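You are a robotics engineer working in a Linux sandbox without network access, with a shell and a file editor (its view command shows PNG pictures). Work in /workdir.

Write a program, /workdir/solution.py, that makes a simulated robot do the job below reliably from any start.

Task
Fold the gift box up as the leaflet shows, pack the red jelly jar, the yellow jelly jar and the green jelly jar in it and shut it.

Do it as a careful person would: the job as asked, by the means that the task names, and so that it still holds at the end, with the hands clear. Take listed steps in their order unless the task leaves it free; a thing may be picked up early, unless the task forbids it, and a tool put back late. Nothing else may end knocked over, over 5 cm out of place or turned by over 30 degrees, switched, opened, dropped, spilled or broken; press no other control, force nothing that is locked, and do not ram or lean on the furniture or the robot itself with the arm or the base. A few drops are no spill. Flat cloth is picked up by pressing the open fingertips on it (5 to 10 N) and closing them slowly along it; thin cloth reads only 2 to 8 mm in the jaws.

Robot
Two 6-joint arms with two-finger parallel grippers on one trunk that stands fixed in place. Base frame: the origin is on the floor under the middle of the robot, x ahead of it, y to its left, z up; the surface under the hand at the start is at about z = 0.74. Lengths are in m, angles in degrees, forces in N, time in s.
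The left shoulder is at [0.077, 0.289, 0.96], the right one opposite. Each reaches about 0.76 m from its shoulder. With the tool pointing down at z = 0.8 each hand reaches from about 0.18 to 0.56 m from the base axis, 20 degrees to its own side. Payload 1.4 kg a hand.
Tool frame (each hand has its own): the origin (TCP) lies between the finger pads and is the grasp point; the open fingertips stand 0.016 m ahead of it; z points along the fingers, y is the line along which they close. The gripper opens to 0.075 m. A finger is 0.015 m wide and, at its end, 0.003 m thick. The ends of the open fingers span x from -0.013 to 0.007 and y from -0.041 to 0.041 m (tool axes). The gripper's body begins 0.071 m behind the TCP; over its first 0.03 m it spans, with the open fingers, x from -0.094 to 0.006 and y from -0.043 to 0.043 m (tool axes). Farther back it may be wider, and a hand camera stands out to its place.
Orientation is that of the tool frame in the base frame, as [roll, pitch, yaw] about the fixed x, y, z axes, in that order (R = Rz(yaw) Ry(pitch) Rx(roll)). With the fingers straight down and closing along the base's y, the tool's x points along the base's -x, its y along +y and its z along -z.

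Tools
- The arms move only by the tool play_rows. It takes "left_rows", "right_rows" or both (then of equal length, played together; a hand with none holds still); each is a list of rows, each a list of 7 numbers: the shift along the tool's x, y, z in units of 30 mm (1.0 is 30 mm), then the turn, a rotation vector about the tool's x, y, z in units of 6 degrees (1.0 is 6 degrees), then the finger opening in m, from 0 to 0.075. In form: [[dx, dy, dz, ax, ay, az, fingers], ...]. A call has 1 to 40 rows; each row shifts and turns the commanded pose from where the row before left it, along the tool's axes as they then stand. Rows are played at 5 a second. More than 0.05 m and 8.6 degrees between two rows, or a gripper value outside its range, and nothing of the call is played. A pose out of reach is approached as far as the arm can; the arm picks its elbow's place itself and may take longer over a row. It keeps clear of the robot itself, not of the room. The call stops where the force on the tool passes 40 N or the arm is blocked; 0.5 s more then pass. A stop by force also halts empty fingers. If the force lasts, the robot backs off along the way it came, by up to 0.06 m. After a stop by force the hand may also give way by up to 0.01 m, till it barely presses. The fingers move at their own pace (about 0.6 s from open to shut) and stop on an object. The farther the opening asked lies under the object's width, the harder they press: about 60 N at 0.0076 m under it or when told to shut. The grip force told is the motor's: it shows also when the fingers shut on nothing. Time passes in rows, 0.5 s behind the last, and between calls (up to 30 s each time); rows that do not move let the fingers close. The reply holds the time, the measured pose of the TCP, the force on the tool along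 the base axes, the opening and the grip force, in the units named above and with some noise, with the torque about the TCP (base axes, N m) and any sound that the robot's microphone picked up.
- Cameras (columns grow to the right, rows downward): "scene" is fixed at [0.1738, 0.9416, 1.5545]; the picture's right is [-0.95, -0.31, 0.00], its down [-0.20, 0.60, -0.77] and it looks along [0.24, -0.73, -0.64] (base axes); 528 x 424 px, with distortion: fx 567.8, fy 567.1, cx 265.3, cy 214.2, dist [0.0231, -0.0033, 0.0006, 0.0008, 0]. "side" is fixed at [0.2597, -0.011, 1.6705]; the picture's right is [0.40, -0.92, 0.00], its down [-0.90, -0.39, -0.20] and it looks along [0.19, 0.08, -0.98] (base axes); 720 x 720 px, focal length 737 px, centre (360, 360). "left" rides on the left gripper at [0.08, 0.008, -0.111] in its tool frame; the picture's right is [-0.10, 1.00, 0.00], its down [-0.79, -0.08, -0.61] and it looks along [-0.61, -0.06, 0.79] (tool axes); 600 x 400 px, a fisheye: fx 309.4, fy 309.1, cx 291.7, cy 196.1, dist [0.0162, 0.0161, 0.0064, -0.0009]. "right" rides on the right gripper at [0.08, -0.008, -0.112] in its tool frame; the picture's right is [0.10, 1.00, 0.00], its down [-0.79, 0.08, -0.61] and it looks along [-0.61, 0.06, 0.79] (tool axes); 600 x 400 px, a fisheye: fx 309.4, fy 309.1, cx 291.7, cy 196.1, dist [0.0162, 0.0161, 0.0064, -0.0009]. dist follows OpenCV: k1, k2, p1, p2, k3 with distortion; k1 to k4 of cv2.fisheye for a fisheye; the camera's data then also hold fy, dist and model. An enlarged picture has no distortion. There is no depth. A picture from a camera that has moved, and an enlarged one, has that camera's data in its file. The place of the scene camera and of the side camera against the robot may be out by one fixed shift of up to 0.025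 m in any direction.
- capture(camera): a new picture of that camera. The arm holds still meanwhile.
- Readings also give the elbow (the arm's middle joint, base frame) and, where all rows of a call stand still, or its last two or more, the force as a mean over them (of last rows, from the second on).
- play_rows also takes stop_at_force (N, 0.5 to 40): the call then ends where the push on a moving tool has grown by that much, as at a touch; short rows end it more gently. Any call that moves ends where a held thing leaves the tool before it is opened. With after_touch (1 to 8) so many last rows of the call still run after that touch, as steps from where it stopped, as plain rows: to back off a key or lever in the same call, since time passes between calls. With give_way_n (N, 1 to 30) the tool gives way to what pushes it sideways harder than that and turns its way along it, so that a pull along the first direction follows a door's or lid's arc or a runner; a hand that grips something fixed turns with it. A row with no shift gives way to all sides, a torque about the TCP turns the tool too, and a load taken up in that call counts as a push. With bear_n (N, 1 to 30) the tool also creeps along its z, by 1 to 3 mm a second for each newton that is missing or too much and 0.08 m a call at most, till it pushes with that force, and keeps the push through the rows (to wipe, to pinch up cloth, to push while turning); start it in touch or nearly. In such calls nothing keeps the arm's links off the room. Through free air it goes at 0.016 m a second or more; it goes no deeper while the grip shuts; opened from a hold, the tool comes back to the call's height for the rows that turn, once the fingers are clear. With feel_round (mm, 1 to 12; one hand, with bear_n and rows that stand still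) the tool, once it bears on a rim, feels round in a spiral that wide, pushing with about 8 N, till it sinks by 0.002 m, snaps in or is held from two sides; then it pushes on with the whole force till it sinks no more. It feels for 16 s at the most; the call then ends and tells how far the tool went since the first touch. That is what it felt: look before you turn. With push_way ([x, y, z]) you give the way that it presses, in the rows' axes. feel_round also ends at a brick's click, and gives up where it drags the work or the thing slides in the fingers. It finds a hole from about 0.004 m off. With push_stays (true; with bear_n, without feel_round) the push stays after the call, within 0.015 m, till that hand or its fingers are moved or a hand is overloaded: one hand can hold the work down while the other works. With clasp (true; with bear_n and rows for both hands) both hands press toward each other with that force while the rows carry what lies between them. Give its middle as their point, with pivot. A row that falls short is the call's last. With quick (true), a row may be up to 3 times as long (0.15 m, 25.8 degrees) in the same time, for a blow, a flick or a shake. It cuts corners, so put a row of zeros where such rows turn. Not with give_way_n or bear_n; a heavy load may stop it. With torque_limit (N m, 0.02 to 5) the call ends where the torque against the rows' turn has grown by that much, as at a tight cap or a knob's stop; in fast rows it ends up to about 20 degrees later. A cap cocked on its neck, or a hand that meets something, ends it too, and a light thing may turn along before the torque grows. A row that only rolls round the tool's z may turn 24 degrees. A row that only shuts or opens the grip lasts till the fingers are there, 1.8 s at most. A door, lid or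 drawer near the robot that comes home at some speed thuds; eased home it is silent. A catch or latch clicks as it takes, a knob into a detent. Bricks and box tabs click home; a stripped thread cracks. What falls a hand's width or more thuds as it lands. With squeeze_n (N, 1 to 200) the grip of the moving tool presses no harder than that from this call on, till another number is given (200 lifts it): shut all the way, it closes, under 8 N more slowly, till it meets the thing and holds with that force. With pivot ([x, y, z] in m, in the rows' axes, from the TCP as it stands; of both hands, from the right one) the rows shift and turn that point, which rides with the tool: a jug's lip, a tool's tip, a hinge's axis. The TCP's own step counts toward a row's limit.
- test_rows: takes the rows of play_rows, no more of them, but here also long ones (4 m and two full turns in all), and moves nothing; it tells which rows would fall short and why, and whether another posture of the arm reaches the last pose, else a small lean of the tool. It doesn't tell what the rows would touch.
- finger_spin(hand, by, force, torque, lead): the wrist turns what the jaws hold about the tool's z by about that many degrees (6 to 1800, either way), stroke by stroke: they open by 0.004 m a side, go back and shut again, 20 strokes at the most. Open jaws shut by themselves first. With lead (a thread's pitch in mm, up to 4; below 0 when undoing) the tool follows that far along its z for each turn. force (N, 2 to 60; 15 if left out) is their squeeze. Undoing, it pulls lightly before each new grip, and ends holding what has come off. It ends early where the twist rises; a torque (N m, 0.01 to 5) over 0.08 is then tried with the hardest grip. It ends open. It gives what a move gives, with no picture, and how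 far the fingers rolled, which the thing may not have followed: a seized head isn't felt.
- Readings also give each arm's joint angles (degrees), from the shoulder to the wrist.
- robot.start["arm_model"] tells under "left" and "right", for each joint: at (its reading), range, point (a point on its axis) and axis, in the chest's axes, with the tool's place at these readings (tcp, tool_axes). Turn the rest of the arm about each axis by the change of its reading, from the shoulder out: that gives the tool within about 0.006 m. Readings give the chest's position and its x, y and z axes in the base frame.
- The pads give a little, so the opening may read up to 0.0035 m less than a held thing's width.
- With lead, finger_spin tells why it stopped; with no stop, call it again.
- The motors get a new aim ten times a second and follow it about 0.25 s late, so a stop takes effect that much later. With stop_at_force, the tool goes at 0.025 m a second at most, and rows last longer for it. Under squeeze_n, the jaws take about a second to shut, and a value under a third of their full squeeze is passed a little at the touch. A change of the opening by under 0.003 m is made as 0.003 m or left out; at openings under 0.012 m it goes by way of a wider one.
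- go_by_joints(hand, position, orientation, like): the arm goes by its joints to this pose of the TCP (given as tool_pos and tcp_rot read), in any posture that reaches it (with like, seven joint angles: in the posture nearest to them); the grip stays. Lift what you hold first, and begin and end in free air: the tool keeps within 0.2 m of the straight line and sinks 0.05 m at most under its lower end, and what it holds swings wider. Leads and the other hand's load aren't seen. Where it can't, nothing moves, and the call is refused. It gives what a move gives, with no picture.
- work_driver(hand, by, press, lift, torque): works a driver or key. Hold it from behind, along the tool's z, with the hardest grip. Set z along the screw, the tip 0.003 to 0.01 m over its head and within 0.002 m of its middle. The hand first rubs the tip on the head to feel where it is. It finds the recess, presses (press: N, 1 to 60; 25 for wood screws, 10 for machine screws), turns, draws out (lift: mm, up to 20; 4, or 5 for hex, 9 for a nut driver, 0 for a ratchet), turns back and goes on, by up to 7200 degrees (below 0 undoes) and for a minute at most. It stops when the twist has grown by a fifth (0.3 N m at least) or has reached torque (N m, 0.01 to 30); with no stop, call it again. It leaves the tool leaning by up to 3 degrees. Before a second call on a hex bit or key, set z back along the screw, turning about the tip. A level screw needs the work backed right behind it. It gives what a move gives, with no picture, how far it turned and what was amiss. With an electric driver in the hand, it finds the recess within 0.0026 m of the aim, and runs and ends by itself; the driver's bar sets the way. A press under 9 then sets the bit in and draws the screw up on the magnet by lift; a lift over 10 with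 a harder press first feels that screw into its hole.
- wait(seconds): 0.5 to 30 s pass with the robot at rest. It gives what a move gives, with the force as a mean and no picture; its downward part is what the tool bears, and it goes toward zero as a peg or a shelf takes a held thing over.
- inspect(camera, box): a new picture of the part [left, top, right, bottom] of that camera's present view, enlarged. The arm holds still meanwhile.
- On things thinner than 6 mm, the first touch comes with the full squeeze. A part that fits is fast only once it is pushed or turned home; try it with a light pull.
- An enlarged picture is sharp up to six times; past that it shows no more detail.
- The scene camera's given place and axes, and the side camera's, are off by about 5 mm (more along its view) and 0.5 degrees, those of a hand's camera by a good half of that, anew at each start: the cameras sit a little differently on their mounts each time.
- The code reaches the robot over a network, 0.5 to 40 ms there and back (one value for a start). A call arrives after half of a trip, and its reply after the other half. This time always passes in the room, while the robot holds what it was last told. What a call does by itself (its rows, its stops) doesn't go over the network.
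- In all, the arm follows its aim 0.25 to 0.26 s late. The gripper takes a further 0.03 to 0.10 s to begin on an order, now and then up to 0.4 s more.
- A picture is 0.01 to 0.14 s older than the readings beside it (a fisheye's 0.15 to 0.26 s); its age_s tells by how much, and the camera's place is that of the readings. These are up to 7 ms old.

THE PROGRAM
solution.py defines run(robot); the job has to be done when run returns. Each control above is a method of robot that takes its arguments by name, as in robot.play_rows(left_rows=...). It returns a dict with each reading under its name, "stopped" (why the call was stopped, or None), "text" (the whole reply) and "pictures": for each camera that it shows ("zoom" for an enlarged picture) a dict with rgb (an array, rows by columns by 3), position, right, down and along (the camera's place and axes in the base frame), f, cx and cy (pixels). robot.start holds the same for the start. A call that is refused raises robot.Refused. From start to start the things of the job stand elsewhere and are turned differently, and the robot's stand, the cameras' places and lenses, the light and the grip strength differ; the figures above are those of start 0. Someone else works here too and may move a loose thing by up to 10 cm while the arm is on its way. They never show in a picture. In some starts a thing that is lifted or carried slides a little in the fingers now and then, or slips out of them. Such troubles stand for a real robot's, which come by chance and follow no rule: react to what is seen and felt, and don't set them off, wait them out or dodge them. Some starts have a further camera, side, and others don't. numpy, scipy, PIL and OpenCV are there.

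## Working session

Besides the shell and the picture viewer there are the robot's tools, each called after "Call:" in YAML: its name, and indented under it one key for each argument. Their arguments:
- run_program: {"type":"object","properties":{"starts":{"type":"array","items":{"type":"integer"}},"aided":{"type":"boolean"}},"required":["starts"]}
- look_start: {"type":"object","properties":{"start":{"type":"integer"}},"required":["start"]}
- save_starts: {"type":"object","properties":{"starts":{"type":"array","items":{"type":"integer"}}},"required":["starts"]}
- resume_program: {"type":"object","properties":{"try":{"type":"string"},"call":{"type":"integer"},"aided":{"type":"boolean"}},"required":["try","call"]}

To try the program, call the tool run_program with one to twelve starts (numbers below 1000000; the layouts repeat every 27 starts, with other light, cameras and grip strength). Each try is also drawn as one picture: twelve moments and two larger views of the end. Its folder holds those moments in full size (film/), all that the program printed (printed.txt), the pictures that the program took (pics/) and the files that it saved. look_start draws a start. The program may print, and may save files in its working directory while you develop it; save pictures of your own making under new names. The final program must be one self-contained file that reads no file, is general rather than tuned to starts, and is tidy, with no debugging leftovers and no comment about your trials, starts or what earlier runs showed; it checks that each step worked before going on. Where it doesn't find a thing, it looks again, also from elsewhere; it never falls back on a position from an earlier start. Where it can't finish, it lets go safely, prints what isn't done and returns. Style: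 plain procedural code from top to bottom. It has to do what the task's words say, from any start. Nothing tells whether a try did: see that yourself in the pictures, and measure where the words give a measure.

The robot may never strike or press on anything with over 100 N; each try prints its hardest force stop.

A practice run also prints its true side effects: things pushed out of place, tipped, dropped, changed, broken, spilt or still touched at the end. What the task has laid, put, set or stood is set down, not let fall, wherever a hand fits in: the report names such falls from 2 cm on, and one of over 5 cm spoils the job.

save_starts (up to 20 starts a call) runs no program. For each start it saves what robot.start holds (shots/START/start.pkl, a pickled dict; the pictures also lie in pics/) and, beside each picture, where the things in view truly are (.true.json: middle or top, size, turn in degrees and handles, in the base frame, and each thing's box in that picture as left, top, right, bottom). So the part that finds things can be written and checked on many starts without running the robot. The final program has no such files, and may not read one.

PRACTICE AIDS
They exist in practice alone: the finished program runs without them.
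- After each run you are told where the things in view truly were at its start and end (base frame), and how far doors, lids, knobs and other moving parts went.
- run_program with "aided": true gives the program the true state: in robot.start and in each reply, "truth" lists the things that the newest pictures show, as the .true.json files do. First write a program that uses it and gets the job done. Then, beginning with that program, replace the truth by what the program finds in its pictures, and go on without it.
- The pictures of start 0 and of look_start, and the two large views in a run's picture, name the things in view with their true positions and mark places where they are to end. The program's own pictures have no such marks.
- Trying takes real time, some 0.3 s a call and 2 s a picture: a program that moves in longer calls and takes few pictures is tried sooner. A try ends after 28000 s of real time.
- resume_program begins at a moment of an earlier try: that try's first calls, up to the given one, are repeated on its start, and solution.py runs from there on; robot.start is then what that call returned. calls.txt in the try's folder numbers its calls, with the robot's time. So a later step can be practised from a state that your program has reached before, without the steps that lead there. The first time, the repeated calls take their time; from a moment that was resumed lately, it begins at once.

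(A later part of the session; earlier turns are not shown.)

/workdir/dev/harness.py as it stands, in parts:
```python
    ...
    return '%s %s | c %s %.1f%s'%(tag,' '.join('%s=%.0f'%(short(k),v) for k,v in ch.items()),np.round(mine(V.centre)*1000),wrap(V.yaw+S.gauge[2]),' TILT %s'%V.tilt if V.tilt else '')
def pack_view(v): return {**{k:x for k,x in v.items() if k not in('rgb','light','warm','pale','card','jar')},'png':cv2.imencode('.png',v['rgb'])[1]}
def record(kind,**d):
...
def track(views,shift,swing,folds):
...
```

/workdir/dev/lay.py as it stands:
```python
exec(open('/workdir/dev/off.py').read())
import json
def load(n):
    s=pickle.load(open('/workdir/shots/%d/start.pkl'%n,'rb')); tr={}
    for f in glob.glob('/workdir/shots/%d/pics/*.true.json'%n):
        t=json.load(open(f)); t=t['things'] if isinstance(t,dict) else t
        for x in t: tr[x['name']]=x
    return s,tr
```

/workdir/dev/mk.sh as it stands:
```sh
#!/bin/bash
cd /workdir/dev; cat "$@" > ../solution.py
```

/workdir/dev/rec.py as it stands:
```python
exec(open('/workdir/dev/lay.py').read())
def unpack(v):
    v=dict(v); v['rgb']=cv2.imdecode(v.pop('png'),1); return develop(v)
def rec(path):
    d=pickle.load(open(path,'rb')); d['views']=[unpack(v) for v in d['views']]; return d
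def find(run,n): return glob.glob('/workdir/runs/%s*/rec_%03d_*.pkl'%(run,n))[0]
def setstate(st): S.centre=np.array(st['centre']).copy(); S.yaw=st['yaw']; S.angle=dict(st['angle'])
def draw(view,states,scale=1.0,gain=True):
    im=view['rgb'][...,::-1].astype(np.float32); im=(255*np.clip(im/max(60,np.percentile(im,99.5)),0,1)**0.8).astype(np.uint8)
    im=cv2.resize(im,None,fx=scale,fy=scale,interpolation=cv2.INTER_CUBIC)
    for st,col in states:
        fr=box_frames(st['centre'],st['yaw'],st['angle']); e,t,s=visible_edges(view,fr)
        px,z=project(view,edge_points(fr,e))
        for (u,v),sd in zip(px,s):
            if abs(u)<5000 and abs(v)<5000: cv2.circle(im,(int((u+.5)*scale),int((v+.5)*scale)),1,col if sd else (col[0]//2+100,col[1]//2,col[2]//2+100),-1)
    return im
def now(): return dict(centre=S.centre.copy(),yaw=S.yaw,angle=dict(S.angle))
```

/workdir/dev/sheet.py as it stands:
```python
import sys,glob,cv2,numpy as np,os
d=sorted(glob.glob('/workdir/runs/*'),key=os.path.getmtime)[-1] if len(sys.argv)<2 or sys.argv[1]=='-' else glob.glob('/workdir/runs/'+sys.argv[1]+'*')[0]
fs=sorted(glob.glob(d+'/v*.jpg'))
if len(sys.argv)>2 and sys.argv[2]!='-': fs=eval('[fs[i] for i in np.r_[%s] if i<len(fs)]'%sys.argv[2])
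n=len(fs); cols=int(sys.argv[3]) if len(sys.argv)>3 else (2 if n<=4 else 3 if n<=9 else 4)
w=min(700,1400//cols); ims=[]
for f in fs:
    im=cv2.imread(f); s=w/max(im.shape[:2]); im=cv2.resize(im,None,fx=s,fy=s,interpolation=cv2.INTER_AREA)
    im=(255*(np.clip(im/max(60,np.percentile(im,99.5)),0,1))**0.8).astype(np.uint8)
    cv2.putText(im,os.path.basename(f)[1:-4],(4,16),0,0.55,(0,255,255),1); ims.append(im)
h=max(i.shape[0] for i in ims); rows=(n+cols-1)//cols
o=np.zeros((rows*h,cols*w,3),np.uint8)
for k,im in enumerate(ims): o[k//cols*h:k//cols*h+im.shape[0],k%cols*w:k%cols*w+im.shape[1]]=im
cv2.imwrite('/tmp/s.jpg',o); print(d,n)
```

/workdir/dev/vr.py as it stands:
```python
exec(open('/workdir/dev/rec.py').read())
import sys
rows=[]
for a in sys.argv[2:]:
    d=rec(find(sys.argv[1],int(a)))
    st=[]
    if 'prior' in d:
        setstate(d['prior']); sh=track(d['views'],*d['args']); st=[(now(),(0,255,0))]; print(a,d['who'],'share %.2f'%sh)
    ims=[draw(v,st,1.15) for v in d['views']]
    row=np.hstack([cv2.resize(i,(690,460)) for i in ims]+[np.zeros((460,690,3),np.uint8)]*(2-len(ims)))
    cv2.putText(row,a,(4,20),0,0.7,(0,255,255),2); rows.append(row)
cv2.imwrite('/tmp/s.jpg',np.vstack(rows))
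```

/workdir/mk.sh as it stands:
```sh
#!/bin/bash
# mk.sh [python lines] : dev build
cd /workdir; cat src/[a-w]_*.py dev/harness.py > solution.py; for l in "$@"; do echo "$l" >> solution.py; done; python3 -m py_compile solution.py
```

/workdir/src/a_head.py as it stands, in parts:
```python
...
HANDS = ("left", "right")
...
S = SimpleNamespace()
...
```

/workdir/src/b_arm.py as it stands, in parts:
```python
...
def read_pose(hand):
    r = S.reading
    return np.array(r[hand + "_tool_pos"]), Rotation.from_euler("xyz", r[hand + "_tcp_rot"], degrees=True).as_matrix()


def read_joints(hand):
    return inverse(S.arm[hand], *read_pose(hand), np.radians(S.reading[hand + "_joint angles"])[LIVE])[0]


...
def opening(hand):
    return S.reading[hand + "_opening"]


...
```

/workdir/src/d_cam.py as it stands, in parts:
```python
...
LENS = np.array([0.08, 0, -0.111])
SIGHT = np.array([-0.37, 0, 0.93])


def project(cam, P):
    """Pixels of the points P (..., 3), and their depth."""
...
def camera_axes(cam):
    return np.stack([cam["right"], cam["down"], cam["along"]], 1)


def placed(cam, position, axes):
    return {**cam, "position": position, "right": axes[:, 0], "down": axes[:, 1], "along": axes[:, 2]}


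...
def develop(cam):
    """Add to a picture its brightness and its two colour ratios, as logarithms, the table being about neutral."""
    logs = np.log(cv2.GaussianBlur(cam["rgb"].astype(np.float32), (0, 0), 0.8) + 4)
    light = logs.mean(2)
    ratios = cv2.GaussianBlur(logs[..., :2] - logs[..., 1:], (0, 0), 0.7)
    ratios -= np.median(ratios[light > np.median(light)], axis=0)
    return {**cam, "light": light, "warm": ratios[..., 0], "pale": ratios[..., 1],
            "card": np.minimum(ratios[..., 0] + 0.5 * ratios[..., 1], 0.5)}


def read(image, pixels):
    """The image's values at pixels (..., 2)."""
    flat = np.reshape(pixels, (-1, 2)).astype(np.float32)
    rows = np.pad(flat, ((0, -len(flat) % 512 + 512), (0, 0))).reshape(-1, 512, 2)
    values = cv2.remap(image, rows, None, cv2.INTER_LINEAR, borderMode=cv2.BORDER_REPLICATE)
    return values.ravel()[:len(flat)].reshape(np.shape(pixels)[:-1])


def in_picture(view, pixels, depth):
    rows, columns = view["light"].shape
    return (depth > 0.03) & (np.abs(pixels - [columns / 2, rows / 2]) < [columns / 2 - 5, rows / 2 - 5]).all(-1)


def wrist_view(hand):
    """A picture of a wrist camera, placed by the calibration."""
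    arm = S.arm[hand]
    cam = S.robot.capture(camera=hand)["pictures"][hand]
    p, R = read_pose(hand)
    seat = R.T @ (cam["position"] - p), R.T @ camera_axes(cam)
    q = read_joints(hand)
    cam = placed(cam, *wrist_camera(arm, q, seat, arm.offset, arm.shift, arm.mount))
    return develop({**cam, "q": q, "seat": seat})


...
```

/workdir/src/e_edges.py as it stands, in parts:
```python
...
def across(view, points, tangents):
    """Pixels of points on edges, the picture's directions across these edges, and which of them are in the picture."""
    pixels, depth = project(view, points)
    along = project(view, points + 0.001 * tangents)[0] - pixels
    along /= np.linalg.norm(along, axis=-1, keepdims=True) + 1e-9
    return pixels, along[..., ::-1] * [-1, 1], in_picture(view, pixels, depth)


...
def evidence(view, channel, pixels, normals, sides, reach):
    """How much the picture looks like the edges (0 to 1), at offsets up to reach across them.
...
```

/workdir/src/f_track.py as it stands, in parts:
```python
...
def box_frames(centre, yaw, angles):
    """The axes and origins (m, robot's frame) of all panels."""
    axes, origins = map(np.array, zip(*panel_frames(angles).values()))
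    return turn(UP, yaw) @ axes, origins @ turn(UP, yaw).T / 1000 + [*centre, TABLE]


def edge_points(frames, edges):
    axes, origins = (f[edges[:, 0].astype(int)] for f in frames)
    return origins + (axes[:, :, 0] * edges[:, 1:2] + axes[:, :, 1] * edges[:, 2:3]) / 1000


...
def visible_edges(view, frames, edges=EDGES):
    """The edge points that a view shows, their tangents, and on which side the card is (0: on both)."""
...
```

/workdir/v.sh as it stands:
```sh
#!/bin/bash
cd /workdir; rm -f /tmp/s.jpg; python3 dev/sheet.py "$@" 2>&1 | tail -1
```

Call:
resume_program:
  try: "063_start19"
  call: 254
  aided: true

```text
start 19: the program ran to its end; ended at 895 s after 258 calls; force stops 0; side effects: none; picture: runs/064_start19/film.png
truly, at the start (base frame, m): gift box middle [0.478, 0.036, 0.741], turned -84.0 degrees; red jelly jar middle [0.467, -0.251, 0.761], turned 82.0 degrees; gift box inside top [0.482, 0.036, 0.742], turned -84.0 degrees; yellow jelly jar middle [0.615, -0.329, 0.761], turned 88.0 degrees; green jelly jar middle [0.62, -0.232, 0.761], turned -156.0 degrees; gift box front wall middle [0.399, 0.027, 0.741], turned to 0.0 degrees (shut 90.0, open 0.0); gift box left front ear middle [0.389, 0.138, 0.741], turned to -0.0 degrees (shut 90.0, open 0.0); gift box right inner wall middle [0.497, -0.145, 0.741], turned to -0.0 degrees (shut 90.0, open 0.0); gift box right front ear middle [0.411, -0.083, 0.741], turned to -0.0 degrees (shut 90.0, open 0.0); gift box right wall top middle [0.493, -0.115, 0.741], turned to -0.0 degrees (shut 90.0, open 0.0); gift box right outer wall middle [0.49, -0.084, 0.741], turned to -0.0 degrees (shut 90.0, open 0.0); gift box left outer wall middle [0.466, 0.155, 0.741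], turned to -0.0 degrees (shut 90.0, open 0.0); gift box left wall top middle [0.462, 0.186, 0.741], turned to -0.0 degrees (shut 90.0, open 0.0); gift box left inner wall middle [0.459, 0.216, 0.741], turned to -0.0 degrees (shut 90.0, open 0.0); gift box right back ear middle [0.567, -0.066, 0.741], turned to 0.0 degrees (shut 90.0, open 0.0); gift box back wall middle [0.558, 0.044, 0.741], turned to -0.0 degrees (shut 90.0, open 0.0)
truly, at the end (base frame, m): gift box middle [0.456, 0.045, 0.741], turned -80.0 degrees; red jelly jar middle [0.457, 0.09, 0.763], turned 171.0 degrees; gift box inside top [0.46, 0.046, 0.742], turned -80.0 degrees; yellow jelly jar middle [0.457, 0.047, 0.763], turned -175.0 degrees; green jelly jar middle [0.461, 0.005, 0.763], turned -73.0 degrees; gift box left lid wing middle [0.448, 0.125, 0.833], turned to 96.6 degrees (shut 90.0, open 0.0); gift box left wall top middle [0.44, 0.133, 0.799], turned to 91.1 degrees (shut 90.0, open 0.0); gift box left front ear middle [0.412, 0.127, 0.768], turned to 89.4 degrees (shut 90.0, open 0.0); gift box left outer wall middle [0.44, 0.135, 0.77], turned to 89.5 degrees (shut 90.0, open 0.0); gift box left inner wall middle [0.441, 0.13, 0.771], turned to 88.2 degrees (shut 90.0, open 0.0); gift box left back ear middle [0.468, 0.138, 0.768], turned to 89.5 degrees (shut 90.0, open 0.0); gift box tuck flap middle [0.432, 0.041, 0.884], turned to 65.6 degrees (shut 90.0, open 0.0); cross bar middle [0.508, 0.639, 0.748], turned 0.0 degrees; gift box lid middle [0.482, 0.05, 0.843], turned to 28.8 degrees (shut 90.0, open 0.0)
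truly, parts that move: gift box front wall turns from 90 (shut) to 0 (open) degrees: 0 at the start, 0 to 90.4 on the way, 89.8 at the end; gift box left front ear turns from 90 (shut) to 0 (open) degrees: -0 at the start, -0.6 to 167.3 on the way, 89.4 at the end; gift box right inner wall turns from 90 (shut) to 0 (open) degrees: -0 at the start, -0 to 108.1 on the way, 84.9 at the end; gift box right front ear turns from 90 (shut) to 0 (open) degrees: -0 at the start, -0.6 to 167.7 on the way, 89.4 at the end; gift box right wall top turns from 90 (shut) to 0 (open) degrees: -0 at the start, -0 to 100.6 on the way, 94.4 at the end; gift box right outer wall turns from 90 (shut) to 0 (open) degrees: -0 at the start, -0 to 90 on the way, 89.6 at the end; gift box left outer wall turns from 90 (shut) to 0 (open) degrees: -0 at the start, -1.9 to 89.9 on the way, 89.5 at the end; gift box left wall top turns from 90 (shut) to 0 (open) degrees: -0 at the start, -0 to 93.5 on the way, 91.1 at the end
resumed 063_start19_254 367.8_257.1_391.4_996.2_247.8_-395.2_994.6 367.8_257.1_391.4_996.2_247.6_-395.4_994.4
#26 fold_ears bk=72 frE+=88 bkE+=80 outer-=0 | c [419.  41.] -90.0 | stale  | err [-0.2 -1.6] 0.2  sh 0.60
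      @277 t413
#27 fold_ears frE-=88 bkE-=83 | c [419.  40.] -90.4 | stale  | err [-0.3  0.1] 0.3  sh 0.58
      @300 t457
#28 straighten_back bk=88 | c [418.  40.] -90.3 | stale  | err [ 0.5 -0.7] 0.0  sh 0.58
      @316 t487
   ! 331 close_sides:1531/roll_side:1186/clinch:1198 ['heard: click']
#29 roll_side fr=90 bkE-=89 outer-=90 top-=92 inner-=88 | c [420.  39.] -90.9 | stale  | err [-0.6 -0.9] -0.2 bkE--6 outer-+5 top-+5 sh 0.57
      @343 t538
   ! 358 close_sides:1531/roll_side:1186/clinch:1198 ['heard: click']
#30 roll_side outer+=90 top+=95 | c [422.  40.] -90.6 | stale inner+=91 | err [-0.9 -1.2] -0.1 frE+-3 outer-+5 top-+5 sh 0.54
      @370 t589
      @371 t590
#31 lean_lid_back lid=-17 tuck=11 inner+=84 | c [424.  39.] -90.3 | stale  | err [-2.1 -1.5] -0.4 frE+-3 inner++7 outer-+5 top-+6 sh 0.56
      @387 t621
#34 jar green 0.04 seen [ 0.631 -0.231  0.762] true [ 0.635 -0.229  0.761] err [-4.1 -2.1] 0
#35 pack bkE+=89 | c [424.  39.] -90.4 | stale  | err [-0.3 -0.6] -0.0 frE+-3 inner++7 outer-+5 top-+6 sh 0.57
      @428 t703
      @429 t704
#36 fold_wing tuck=16 wing+=94 | c [424.  42.] -90.6 | stale  | err [ 0.3 -0.6] -0.0 frE+-3 wing+-41 inner++7 outer-+5 top-+6 sh 0.57
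      @444 t739
#37 fold_wing tuck=13 wing+=102 | c [424.  43.] -90.5 | stale  | err [ 0.  -1.1] -0.1 frE+-3 inner++7 outer-+5 top-+6 sh 0.56
      @459 t774
#38 fold_wing tuck=16 wing-=97 | c [423.  41.] -91.3 | stale  | err [ 0.4 -0.5] -0.0 frE+-3 inner++7 outer-+5 top-+6 sh 0.56
      @474 t808
#39 bend_tuck lid=-13 tuck=40 | c [428.  42.] -91.8 | stale  | err [-0.2 -0.2] -0.1 frE+-3 inner++7 outer-+5 top-+6 sh 0.55
      @486 t834
#40 shut_lid lid=27 tuck=66 | c [469.  47.] -79.3 | stale  | err [-63.2  -6.6] -9.2 lid-30 tuck+15 frE+-3 bkE--6 outer-+5 top-+6 sh 0.24
      @498 t864
#41 shut_lid  | c [469.  47.] -79.3 | stale  | err [-71.  -10.7] -6.8 lid+67 tuck+27 frE+-3 bkE--6 outer-+5 top-+6 sh 0.25
      @510 t893
      @511 t894
DONE
{'fr': 90, 'bk': 89, 'lid': 29, 'tuck': 66, 'frE+': 89, 'bkE+': 89, 'wing+': 101, 'outer+': 90, 'top+': 94, 'inner+': 85, 'frE-': 89, 'bkE-': 90, 'wing-': 97, 'outer-': 90, 'top-': 91, 'inner-': 88}
cpu 13 real 369
```

```bash
cd /workdir; ./mk.sh "CFG.trace='scene'; CFG.pics=True; CFG.stop=lambda: True"; cat dev/lib3.py | cut -c1-260 | tail -50;  tail -25 runs/054_start19/solution.py | cut -c1-260
```

```text
    P,R=tuck_pose(hand,{})
    play({hand:[via(hand,P-0.1*R[:,2],R,0.04),via(hand,P-0.045*R[:,2],R,0.04)]}); learn_sag(hand)
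    move(hand,P,R,step=0.015); grip(hand,0,hold=5,squeeze_n=40); st(hand,'tuck'); T('tuck held')
def leave_tuck(hand):
    P,R=goal_pose(hand); grip(hand,0.035,hold=3); play({hand:[via(hand,P-0.045*R[:,2],R,0.035),via(hand,P-0.1*R[:,2],R,0.035)]}); T('tuck free')
def fold_wing(hand,top=168,hold=20):
    e=-SIDE[hand]; w='wing'+('+' if e>0 else '-'); r,y=35,158
    Rs=lambda b:blend(stance(hand,20,50,-10),stance(hand,25,55,-15),(b-20)/140)
    W=lambda b,F=0:pushing(hand,Rs(b),w,e*(82.6+r),y,{w:b},F)
    P,Q=on_panel(w,[e*(82.6+r),y,-11],{w:0}); out=box_axes()@[e,0,0]
    play({hand:[via(hand,P+0.08*out+0.04*UP,Rs(0)),aim(hand,P+0.04*out+0.01*UP,Rs(0))]}); learn_sag(hand)
    play({hand:[aim(hand,P,Rs(0))]},step=0.02); T('at')
    play({hand:[W(b,1.8) for b in range(0,100,15)]},step=0.012); T('90')
    play({hand:[W(b,1.8) for b in [*range(105,top-5,15),top]]},step=0.01,hold=hold); st(hand,'top'); T('top')
    play({hand:[W(b) for b in range(top-15,50,-20)]},step=0.015)
    p,R=goal_pose(hand); play({hand:[via(hand,p-0.05*R[:,2],R),via(hand,p-0.1*R[:,2]+0.03*out,R)]}); T('done')
def prebend(hand,top=92):
    l0,t0=S.angle['lid'],S.angle['tuck']
    W=lambda l,t:aim(hand,*tuck_pose(hand,{'lid':l,'tuck':t}))
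    play({hand:[W(l0+(-15-l0)*s,t0+(top-t0)*s) for s in np.linspace(0,1,8)[1:]]},step=0.02); st(hand,'bent'); T('bent')
    play({hand:[W(-15,t) for t in (75,60,45)]},step=0.02)
def fork(hand,l,t,tilt,g,r,F=0,side=12):
    R=box_axes()@turn([1,0,0],tilt)@box_axes().T@stance(hand,0,side,0)
    P,Q=on_panel('tuck',[-SIDE[hand]*40,208.7+r,-0.8],{'lid':l,'tuck':t})
    along=on_panel('lid',[0,0,0],{'lid':l})[1][:,1]
    return aim(hand,P,R,g,-F*along,finger(R,g+0.001,box_axes()[:,1]))
def lidpress(hand,l,tilt,g,F,y=174.7,side=12):
    R=box_axes()@turn([1,0,0],tilt)@box_axes().T@stance(hand,0,side,0)
    P,Q=on_panel('lid',[-SIDE[hand]*40,y,-0.8],{'lid':l})
    return aim(hand,P,R,g,F*Q[:,2],finger(R,g+0.001,-box_axes()[:,1]))
def shut(hand):
    r=34; l0,t0=S.angle['lid'],S.angle['tuck']; o=OTHER[hand]; e=-SIDE[o]
    F=lambda *a:fork(hand,*a)
    R=box_axes()@turn([1,0,0],18)@box_axes().T@stance(hand,0,20,0); pt=finger(R,0.071,box_axes()[:,1])
    P,Q=on_panel('tuck',[-SIDE[hand]*40,208.7+r,-0.8])
    play({hand:[via(hand,P+0.045*UP-0.09*e*box_axes()[:,0],R,0.07,pt),via(hand,P+0.035*UP,R,0.07,pt),via(hand,P+0.01*UP,R,0.07,pt)]},squeeze_n=200); learn_sag(hand); T('over')
    play({hand:[F(l0,t0,18,0.07,r,0,20),F(l0+12,t0+5,16,0.07,r,1,16),F(14,56,14,0.07,r,2)]},step=0.008); T('14,56')
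    play({hand:[F(18,66,13,0.07,r,3),F(22,78,12,0.07,r,3.5)]},step=0.008); T('22,78')
    play({hand:[F(26,90,11,0.065,r,4),F(30,102,10,0.055,r,4.5),F(33,113,9,0.048,r,4.5)]},step=0.008); st(hand,'bent'); T('33,113',1,(0,0,100),0.17,'scene')
    play({hand:[F(35,114,10,0.043,r,4),F(37,114,11,0.038,r,2)]},step=0.004,hold=2); st(hand,'pinch'); T('pinch')
    play({hand:[F(l,114,l-33,0.038,r,0) for l in (46,54)]},step=0.008); st(hand,'54'); T('54')
    play({hand:[F(l,114,l-33,0.038,r,0) for l in (60,66)]},step=0.008); st(hand,'in'); T('in',1,(0,0,70),0.17,'scene')
    mark('in')
def press_shut(hand):
    L=lambda *a:lidpress(hand,*a)
    play({hand:[L(67,28,0.038,1),L(68,18,0.044,2),L(70,8,0.055,2),L(72,0,0.065,2)]},step=0.006); st(hand,'rolled'); T('rolled',1,(0,0,70),0.17,'scene')
    play({hand:[L(l,0,0.065,3) for l in (78,84,90)]},step=0.006); st(hand,'90'); T('90')
    play({hand:[L(90,0,0.065,8)]},step=0.006,hold=5); st(hand,'90'); T('90')
    move(hand,goal_pose(hand)[0]+0.06*UP); T('free'); park(*HANDS); T('shut',1,(0,0,50),0.15,'scene')
    S.robot.wait(seconds=20); T('later',1,(0,0,50),0.15,'side'); print(S.angle)
    play({hand:[via(hand,P+0.045*UP-0.09*e*box_axes()[:,0],R,0.07,pt),via(hand,P+0.035*UP,R,0.07,pt),via(hand,P+0.01*UP,R,0.07,pt)]},squeeze_n=200); learn_sag(hand); T('over')
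    play({hand:[F(l0,t0,18,0.07,r,0,20),F(l0+12,t0+5,16,0.07,r,1,16),F(14,56,14,0.07,r,2)]},step=0.008); T('14,56')
    play({hand:[F(18,66,13,0.07,r,3),F(22,78,12,0.07,r,3.5)]},step=0.008); T('22,78')
    play({hand:[F(26,90,11,0.065,r,4),F(30,102,10,0.055,r,4.5),F(33,113,9,0.048,r,4.5)]},step=0.008); st(hand,'bent'); T('33,113',1,(0,0,100),0.17,'scene')
    play({hand:[F(35,114,10,0.043,r,4),F(37,114,11,0.038,r,2)]},step=0.004,hold=2); st(hand,'pinch'); T('pinch')
    play({hand:[F(l,114,l-33,0.038,r,0) for l in (46,54)]},step=0.008); st(hand,'54'); T('54')
    play({hand:[F(l,114,l-33,0.038,r,0) for l in (60,66)]},step=0.008); st(hand,'in'); T('in',1,(0,0,70),0.17,'scene')
    mark('in')
def press_shut(hand):
    L=lambda *a:lidpress(hand,*a)
    play({hand:[L(67,28,0.038,1),L(68,18,0.044,2),L(70,8,0.055,2),L(72,0,0.065,2)]},step=0.006); st(hand,'rolled'); T('rolled',1,(0,0,70),0.17,'scene')
    play({hand:[L(l,0,0.065,3) for l in (78,84,90)]},step=0.006); st(hand,'90'); T('90')
    play({hand:[L(90,0,0.065,8)]},step=0.006,hold=5); st(hand,'90'); T('90')
    move(hand,goal_pose(hand)[0]+0.06*UP); T('free'); park(*HANDS); T('shut',1,(0,0,50),0.15,'scene')
    S.robot.wait(seconds=20); T('later',1,(0,0,50),0.15,'side'); print(S.angle)
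def run(robot):
    at=begin(robot); T('start')
    if at=='packed':
        hold_tuck('left'); fold_wing('right'); leave_tuck('left'); park('left')
        hold_tuck('right'); fold_wing('left'); park('left'); prebend('right'); leave_tuck('right'); T('flaps'); mark('flaps'); at='flaps'
    if at=='flaps':
        shut('right'); at='in'
    if at=='in':
        press_shut('right')
    end()
```

Call:
resume_program:
  try: "064_start19"
  call: 486
  aided: true

```text
start 19: the program ran to its end; ended at 864 s after 21 calls; force stops 0; side effects: none; picture: runs/065_start19/film.png
truly, at the start (base frame, m): gift box middle [0.478, 0.036, 0.741], turned -84.0 degrees; red jelly jar middle [0.467, -0.251, 0.761], turned 82.0 degrees; gift box inside top [0.482, 0.036, 0.742], turned -84.0 degrees; yellow jelly jar middle [0.615, -0.329, 0.761], turned 88.0 degrees; green jelly jar middle [0.62, -0.232, 0.761], turned -156.0 degrees; gift box front wall middle [0.399, 0.027, 0.741], turned to 0.0 degrees (shut 90.0, open 0.0); gift box left front ear middle [0.389, 0.138, 0.741], turned to -0.0 degrees (shut 90.0, open 0.0); gift box right inner wall middle [0.497, -0.145, 0.741], turned to -0.0 degrees (shut 90.0, open 0.0); gift box right front ear middle [0.411, -0.083, 0.741], turned to -0.0 degrees (shut 90.0, open 0.0); gift box right wall top middle [0.493, -0.115, 0.741], turned to -0.0 degrees (shut 90.0, open 0.0); gift box right outer wall middle [0.49, -0.084, 0.741], turned to -0.0 degrees (shut 90.0, open 0.0); gift box left outer wall middle [0.466, 0.155, 0.741], turned to -0.0 degrees (shut 90.0, open 0.0); gift box left wall top middle [0.462, 0.186, 0.741], turned to -0.0 degrees (shut 90.0, open 0.0); gift box left inner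 wall middle [0.459, 0.216, 0.741], turned to -0.0 degrees (shut 90.0, open 0.0); gift box right back ear middle [0.567, -0.066, 0.741], turned to 0.0 degrees (shut 90.0, open 0.0); gift box back wall middle [0.558, 0.044, 0.741], turned to -0.0 degrees (shut 90.0, open 0.0)
truly, at the end (base frame, m): gift box middle [0.455, 0.045, 0.741], turned -77.0 degrees; red jelly jar middle [0.457, 0.09, 0.763], turned 172.0 degrees; gift box inside top [0.459, 0.046, 0.742], turned -77.0 degrees; yellow jelly jar middle [0.454, 0.046, 0.763], turned -175.0 degrees; green jelly jar middle [0.455, 0.003, 0.763], turned -69.0 degrees; gift box left lid wing middle [0.445, 0.125, 0.834], turned to 96.6 degrees (shut 90.0, open 0.0); gift box left wall top middle [0.435, 0.132, 0.799], turned to 91.1 degrees (shut 90.0, open 0.0); gift box left front ear middle [0.407, 0.125, 0.768], turned to 89.4 degrees (shut 90.0, open 0.0); gift box left outer wall middle [0.434, 0.134, 0.77], turned to 89.5 degrees (shut 90.0, open 0.0); gift box left inner wall middle [0.435, 0.129, 0.771], turned to 88.2 degrees (shut 90.0, open 0.0); gift box tuck flap middle [0.434, 0.041, 0.886], turned to 65.8 degrees (shut 90.0, open 0.0); cross bar middle [0.508, 0.639, 0.748], turned 0.0 degrees; gift box lid middle [0.482, 0.052, 0.843], turned to 27.4 degrees (shut 90.0, open 0.0)
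truly, parts that move: gift box front wall turns from 90 (shut) to 0 (open) degrees: 0 at the start, 0 to 90.4 on the way, 90 at the end; gift box left front ear turns from 90 (shut) to 0 (open) degrees: -0 at the start, -0.6 to 167.3 on the way, 89.4 at the end; gift box right inner wall turns from 90 (shut) to 0 (open) degrees: -0 at the start, -0 to 108.1 on the way, 85.1 at the end; gift box right front ear turns from 90 (shut) to 0 (open) degrees: -0 at the start, -0.6 to 167.7 on the way, 89.4 at the end; gift box right wall top turns from 90 (shut) to 0 (open) degrees: -0 at the start, -0 to 100.6 on the way, 94.1 at the end; gift box right outer wall turns from 90 (shut) to 0 (open) degrees: -0 at the start, -0 to 90 on the way, 89.6 at the end; gift box left outer wall turns from 90 (shut) to 0 (open) degrees: -0 at the start, -0 to 89.9 on the way, 89.5 at the end; gift box left wall top turns from 90 (shut) to 0 (open) degrees: -0 at the start, -0 to 93.5 on the way, 91.1 at the end
resumed 064_start19_486 833.6_257.2_391.5_992.8_247.2_-393.5_993.8 833.6_257.2_391.4_992.8_247.2_-393.5_993.6
      shut:1545/shut_lid:1444 bk=90 lid=-22 tuck=67 | c [428.  41.] -91.8 r F[-2. -2.  0.] o69.9
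      shut:1545/shut_lid:1449 tuck=114 | c [428.  41.] -91.9 r F[ 3. -2. 16.] o48.5
      shut:1545/shut_lid:1450 lid=-18 | c [428.  42.] -91.8 r F[ 2. -3. 17.] o38.6
      shut:1545/shut_lid:1451 bk=84 lid=61 | c [453.  41.] -89.3 TILT 19 r F[-1. -1.  4.] o37.7
      shut:1545/shut_lid:1452 bk=91 lid=29 tuck=70 | c [468.  48.] -76.7 r F[-0. -1. -0.] o54.7
      shut:1545/shut_lid:1453 lid=34 tuck=92 | c [468.  48.] -76.7 r F[-0. -0.  0.] o64.6
      shut:1545/shut_lid:1455 lid=27 tuck=66 | c [468.  48.] -76.8 r F[ 0. -0. -0.] o64.9
      look:689/watch:682  | c [468.  48.] -76.8 l F[-1.  1. -1.] o0.0 r F[1. 1. 0.] o0.0
      watch:684/park:314  | c [468.  48.] -76.9 l F[2. 0. 0.] o0.0 r F[ 1. -1. -0.] o0.0
#40 shut_lid  | c [468.  48.] -76.9 | stale  | err [-59.6  -7.5] -13.8 lid-30 tuck+21 frE+-3 bkE--6 outer-+5 top-+6 sh 0.22
      @507 t864
```

```bash
cd /workdir; ./v.sh - 0:9
```

```text
/workdir/runs/065_start19 9
```

View /tmp/s.jpg

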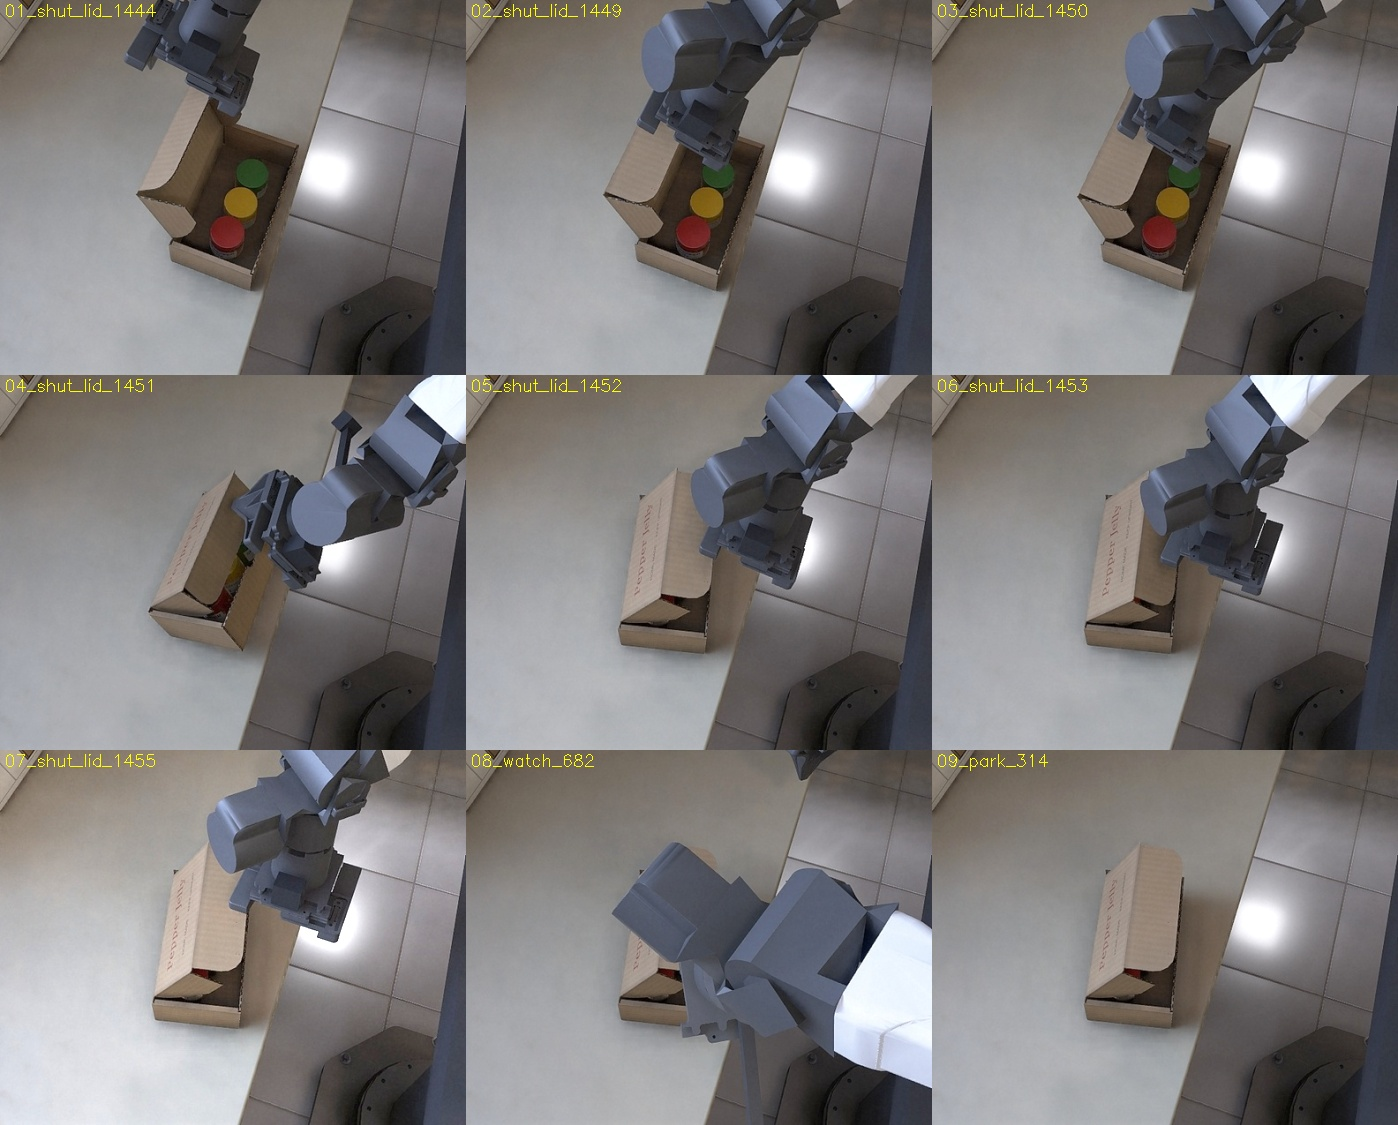

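```bash
cd /workdir; python3 dev/vr.py 064 36 30 39
```

```text
36 fold_wing share 0.57
30 roll_side share 0.54
39 bend_tuck share 0.55
```

View /tmp/s.jpg

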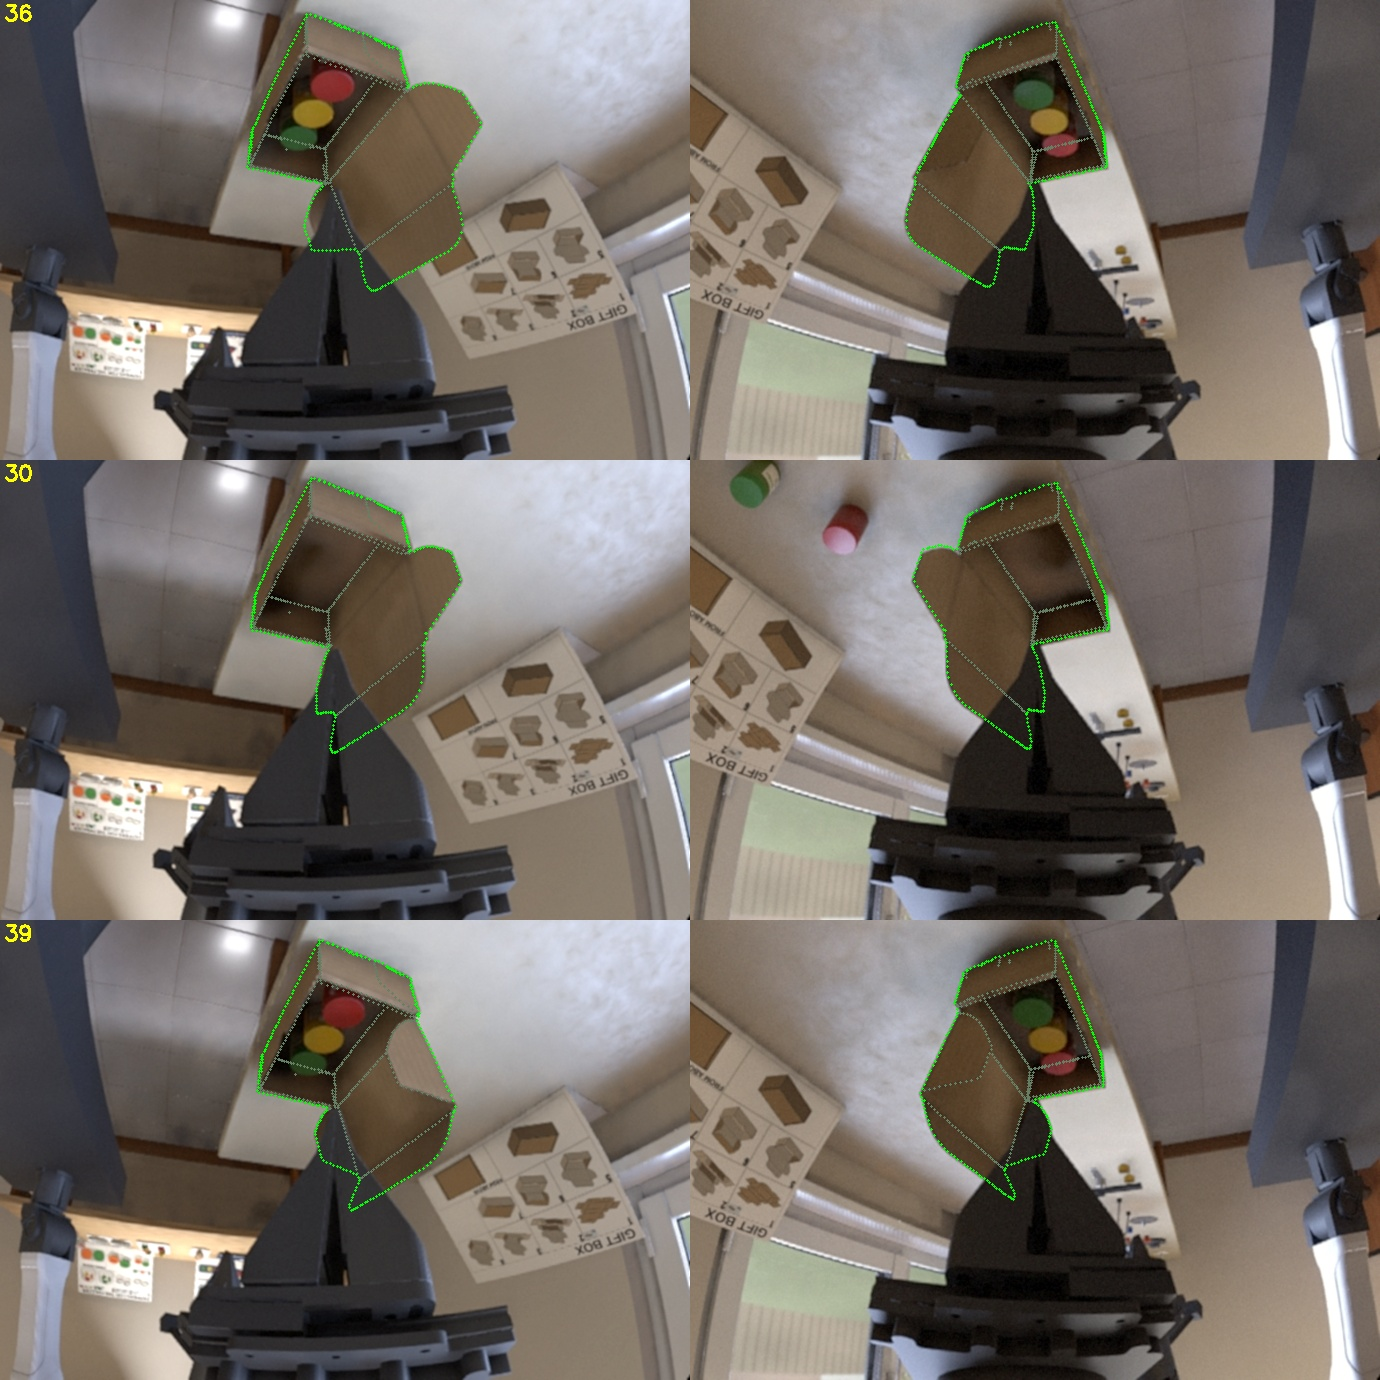

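```bash
cd /workdir; python3 - <<'E'
def sub(p,a,b,n=1):
    s=open(p).read(); assert a in s,(p,a); open(p,'w').write(s.replace(a,b) if n==0 else s.replace(a,b,n))
p='src/d_cam.py'
sub(p,'''    return {**cam, "light": light, "warm"''','''    return {"free": np.pad(np.ones_like(light)[5:-5, 5:-5], 5), **cam, "light": light, "warm"''')
sub(p,'''    rows, columns = view["light"].shape
    return (depth > 0.03) & (np.abs(pixels - [columns / 2, rows / 2]) < [columns / 2 - 5, rows / 2 - 5]).all(-1)
''','''    return (depth > 0.03) & (read(view["free"], pixels) > 0.5)


def free_of_gripper(cam, p, R, gap):
    """The part of a wrist picture that the hand's own fingers and body leave free."""
    hidden = np.zeros(cam["rgb"].shape[:2], np.float32)
    for side in (1, -1):
        rings = [[(x, side * (gap * 500 + y), z) for x in (back, 7) for y in (0, wide)] for z, back, wide in FINGER]
        for part in [a + b for a, b in zip(rings, rings[1:])]:
            pixels = project(cam, p + np.array(part) @ R.T / 1000)[0]
            cv2.fillConvexPoly(hidden, cv2.convexHull(np.int32(pixels)), 1)
    hidden[int(project(cam, p + R @ [0.007, 0, -0.06])[0][1]):] = 1
    return np.pad(1 - cv2.dilate(hidden, np.ones((9, 9)))[5:-5, 5:-5], 5)
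''')
sub(p,'''    q = read_joints(hand)
    cam = placed(''','''    q, free = read_joints(hand), free_of_gripper(cam, p, R, opening(hand))
    cam = placed(''')
sub(p,'''"q": q, "seat": seat})''','''"q": q, "seat": seat, "free": free})''')
sub(p,'''SIGHT = np.array([-0.37, 0, 0.93])
''','''SIGHT = np.array([-0.37, 0, 0.93])
FINGER = [(16, -6, 3), (-12, -33, 10), (-42, -62, 21), (-66, -95, 28)]
''')
sub('dev/harness.py',"not in('rgb','light','warm','pale','card','jar')},'png'","not in('rgb','light','warm','pale','card','jar','free')},'mask':cv2.imencode('.png',np.uint8(v['free']))[1],'png'")
sub('dev/rec.py',"    v=dict(v); v['rgb']=cv2.imdecode(v.pop('png'),1); return develop(v)","""    v=dict(v); v['rgb']=cv2.imdecode(v.pop('png'),1)
    if 'mask' in v: v['free']=cv2.imdecode(v.pop('mask'),0).astype(np.float32)
    elif 'seat' in v:
        R=camera_axes(v)@v['seat'][1].T; v['free']=free_of_gripper(v,v['position']-R@v['seat'][0],R,GAP)
    return develop(v)
GAP=0.0""")
sub('dev/rec.py',"    im=cv2.resize(im,None,fx=scale","    im[cv2.Canny(np.uint8(view['free']*255),50,100)>0]=(255,0,255)\n    im=cv2.resize(im,None,fx=scale")
E
cat > /tmp/a.py <<'E'
exec(open('/workdir/dev/rec.py').read())
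ims=[]
for GAP,run,n in((0.0,'064',36),(0.064,'064',34),(0.075,'056',10),(0.075,'056',12)):
    d=rec(find(run,n)); ims+=[draw(v,[],0.75) for v in d['views']]
s,_=load(19)
for h in HANDS:
    cam=s['pictures'][h]; S.reading=s; p,R=read_pose(h); ims.append(draw(develop({**cam,'free':free_of_gripper(cam,p,R,0.075)}),[],0.75))
ims=ims[:3]+ims[-3:]
cv2.imwrite('/tmp/s.jpg',np.vstack([np.hstack(ims[:3]),np.hstack(ims[3:6])]))
E
python3 /tmp/a.py
```

```text
(no output)
```

View /tmp/s.jpg

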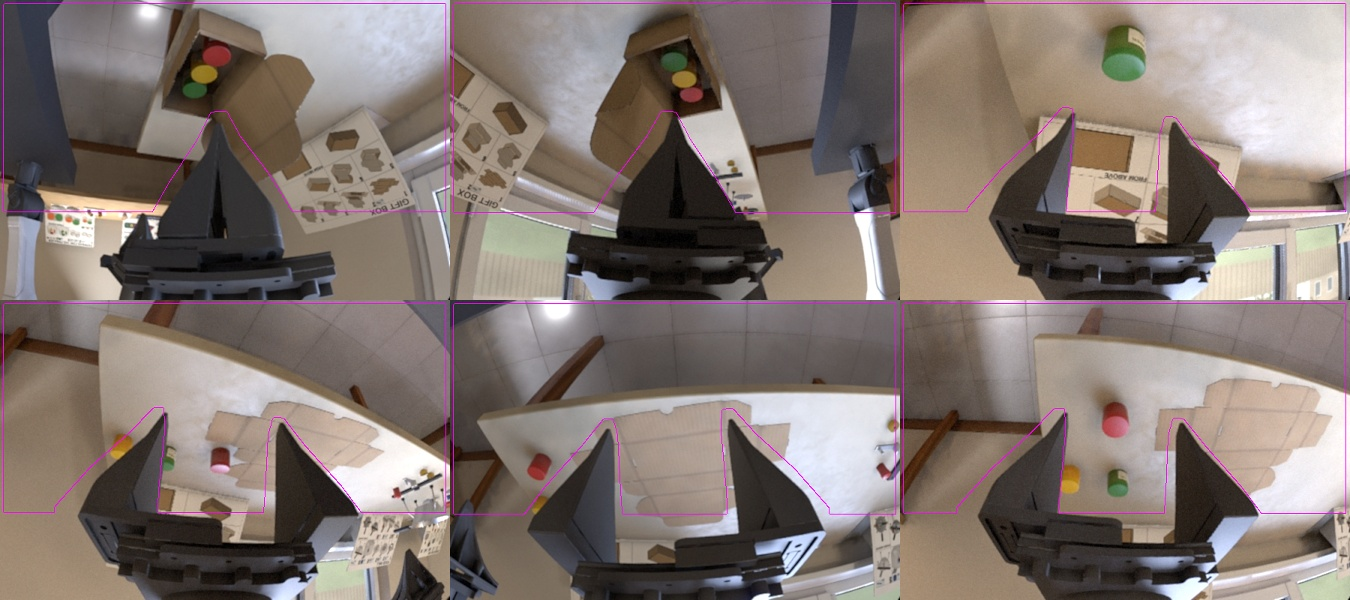

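```bash
cd /workdir; cat > /tmp/a.py <<'E'
exec(open('/workdir/dev/rec.py').read())
def q(view):
    frames=box_frames(S.centre,S.yaw,S.angle)
    edges,tangents,sides=visible_edges(view,frames)
    pixels,normals,seen=across(view,edge_points(frames,edges),tangents); seen&=sides!=0
    o,w=evidence(view,'card',pixels[seen],normals[seen],sides[seen],3)
    return (w.max(1)>0.4).mean(), w.max(1).mean(), seen.sum()
for run,ns in (('056',(16,17,19,21)),('058',(22,23,24,25,26)),('064',(26,28,29,30,31,35,36,39,40,41))):
    for n in ns:
        d=rec(find(run,n)); setstate(d['prior']); t0=time.time(); sh=track(d['views'],*d['args']); t0=time.time()-t0
        print(run,n,d['who'],'%.2f'%sh,['%.2f %.2f %d'%q(v) for v in d['views']],np.round((S.centre-d['true']['centre'])*1000),'%.1fs'%t0)
E
sed -i '1i import time' /tmp/a.py; python3 /tmp/a.py
```

```text
056 16 lay_out 0.70 ['0.95 0.68 238', '0.95 0.80 251'] [-1. -0.] 0.1s
056 17 shift_blank 0.57 ['0.82 0.60 240', '0.72 0.63 254'] [-1.  1.] 0.5s
056 19 turn_blank 0.20 ['0.61 0.46 227', '0.01 0.01 258'] [0. 0.] 0.4s
056 21 crimp 0.44 ['0.64 0.50 236', '0.55 0.49 264'] [-1.  0.] 0.2s
058 22 crimp 0.33 ['0.59 0.45 234', '0.57 0.51 268'] [-2. -2.] 0.2s
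058 23 raise_back 0.54 ['0.61 0.52 213', '0.84 0.81 284'] [ 2. -1.] 0.8s
058 24 raise_front 0.05 ['0.01 0.01 216', '0.12 0.12 259'] [ -93. -189.] 0.7s
058 25 raise_front 0.49 ['0.69 0.60 180', '0.74 0.69 253'] [ 0. -0.] 0.7s
058 26 until 0.42 ['0.57 0.50 188', '0.55 0.52 253'] [-0.  3.] 1.1s
064 26 fold_ears 0.67 ['0.96 0.86 180', '0.98 0.91 202'] [-0. -2.] 1.0s
064 28 straighten_back 0.67 ['0.99 0.85 170', '0.99 0.91 172'] [ 0. -1.] 0.4s
064 29 roll_side 0.66 ['0.97 0.88 202', '1.00 0.98 158'] [-0. -1.] 1.1s
064 30 roll_side 0.63 ['1.00 0.97 183', '1.00 0.99 158'] [-1. -1.] 1.1s
064 31 lean_lid_back 0.61 ['0.96 0.92 192', '1.00 0.98 170'] [-2. -2.] 0.4s
064 35 pack 0.63 ['0.95 0.92 193', '1.00 0.98 168'] [-0. -1.] 0.1s
064 36 fold_wing 0.63 ['0.97 0.93 193', '1.00 0.99 183'] [ 0. -1.] 0.7s
064 39 bend_tuck 0.62 ['0.99 0.94 173', '1.00 0.97 154'] [ 1. -0.] 0.5s
064 40 shut_lid 0.26 ['0.40 0.37 194', '0.56 0.47 166'] [-64.  -8.] 0.6s
064 41 shut_lid 0.24 ['0.45 0.40 170', '0.36 0.31 149'] [-72. -11.] 0.6s
```

```bash
cd /workdir; cat > /tmp/a.py <<'E'
exec(open('/workdir/dev/rec.py').read())
ims=[]
for run,n in (('058',22),('058',23)):
    d=rec(find(run,n)); setstate(d['prior']); track(d['views'],*d['args'])
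    for view in d['views']:
        frames=box_frames(S.centre,S.yaw,S.angle)
        edges,tangents,sides=visible_edges(view,frames)
        pixels,normals,seen=across(view,edge_points(frames,edges),tangents); seen&=sides!=0
        o,w=evidence(view,'card',pixels[seen],normals[seen],sides[seen],3)
        im=cv2.cvtColor(np.uint8(np.clip(view['card']*400+80,0,255)),cv2.COLOR_GRAY2BGR)
        for p,x in zip(pixels[seen],w.max(1)): cv2.circle(im,tuple(np.int32(p)),1,(0,255*float(x),255*(1-float(x))),-1)
        ims.append(im[:300])
cv2.imwrite('/tmp/s.jpg',np.vstack([np.hstack(ims[:2]),np.hstack(ims[2:])]))
E
python3 /tmp/a.py
```

```text
(no output)
```

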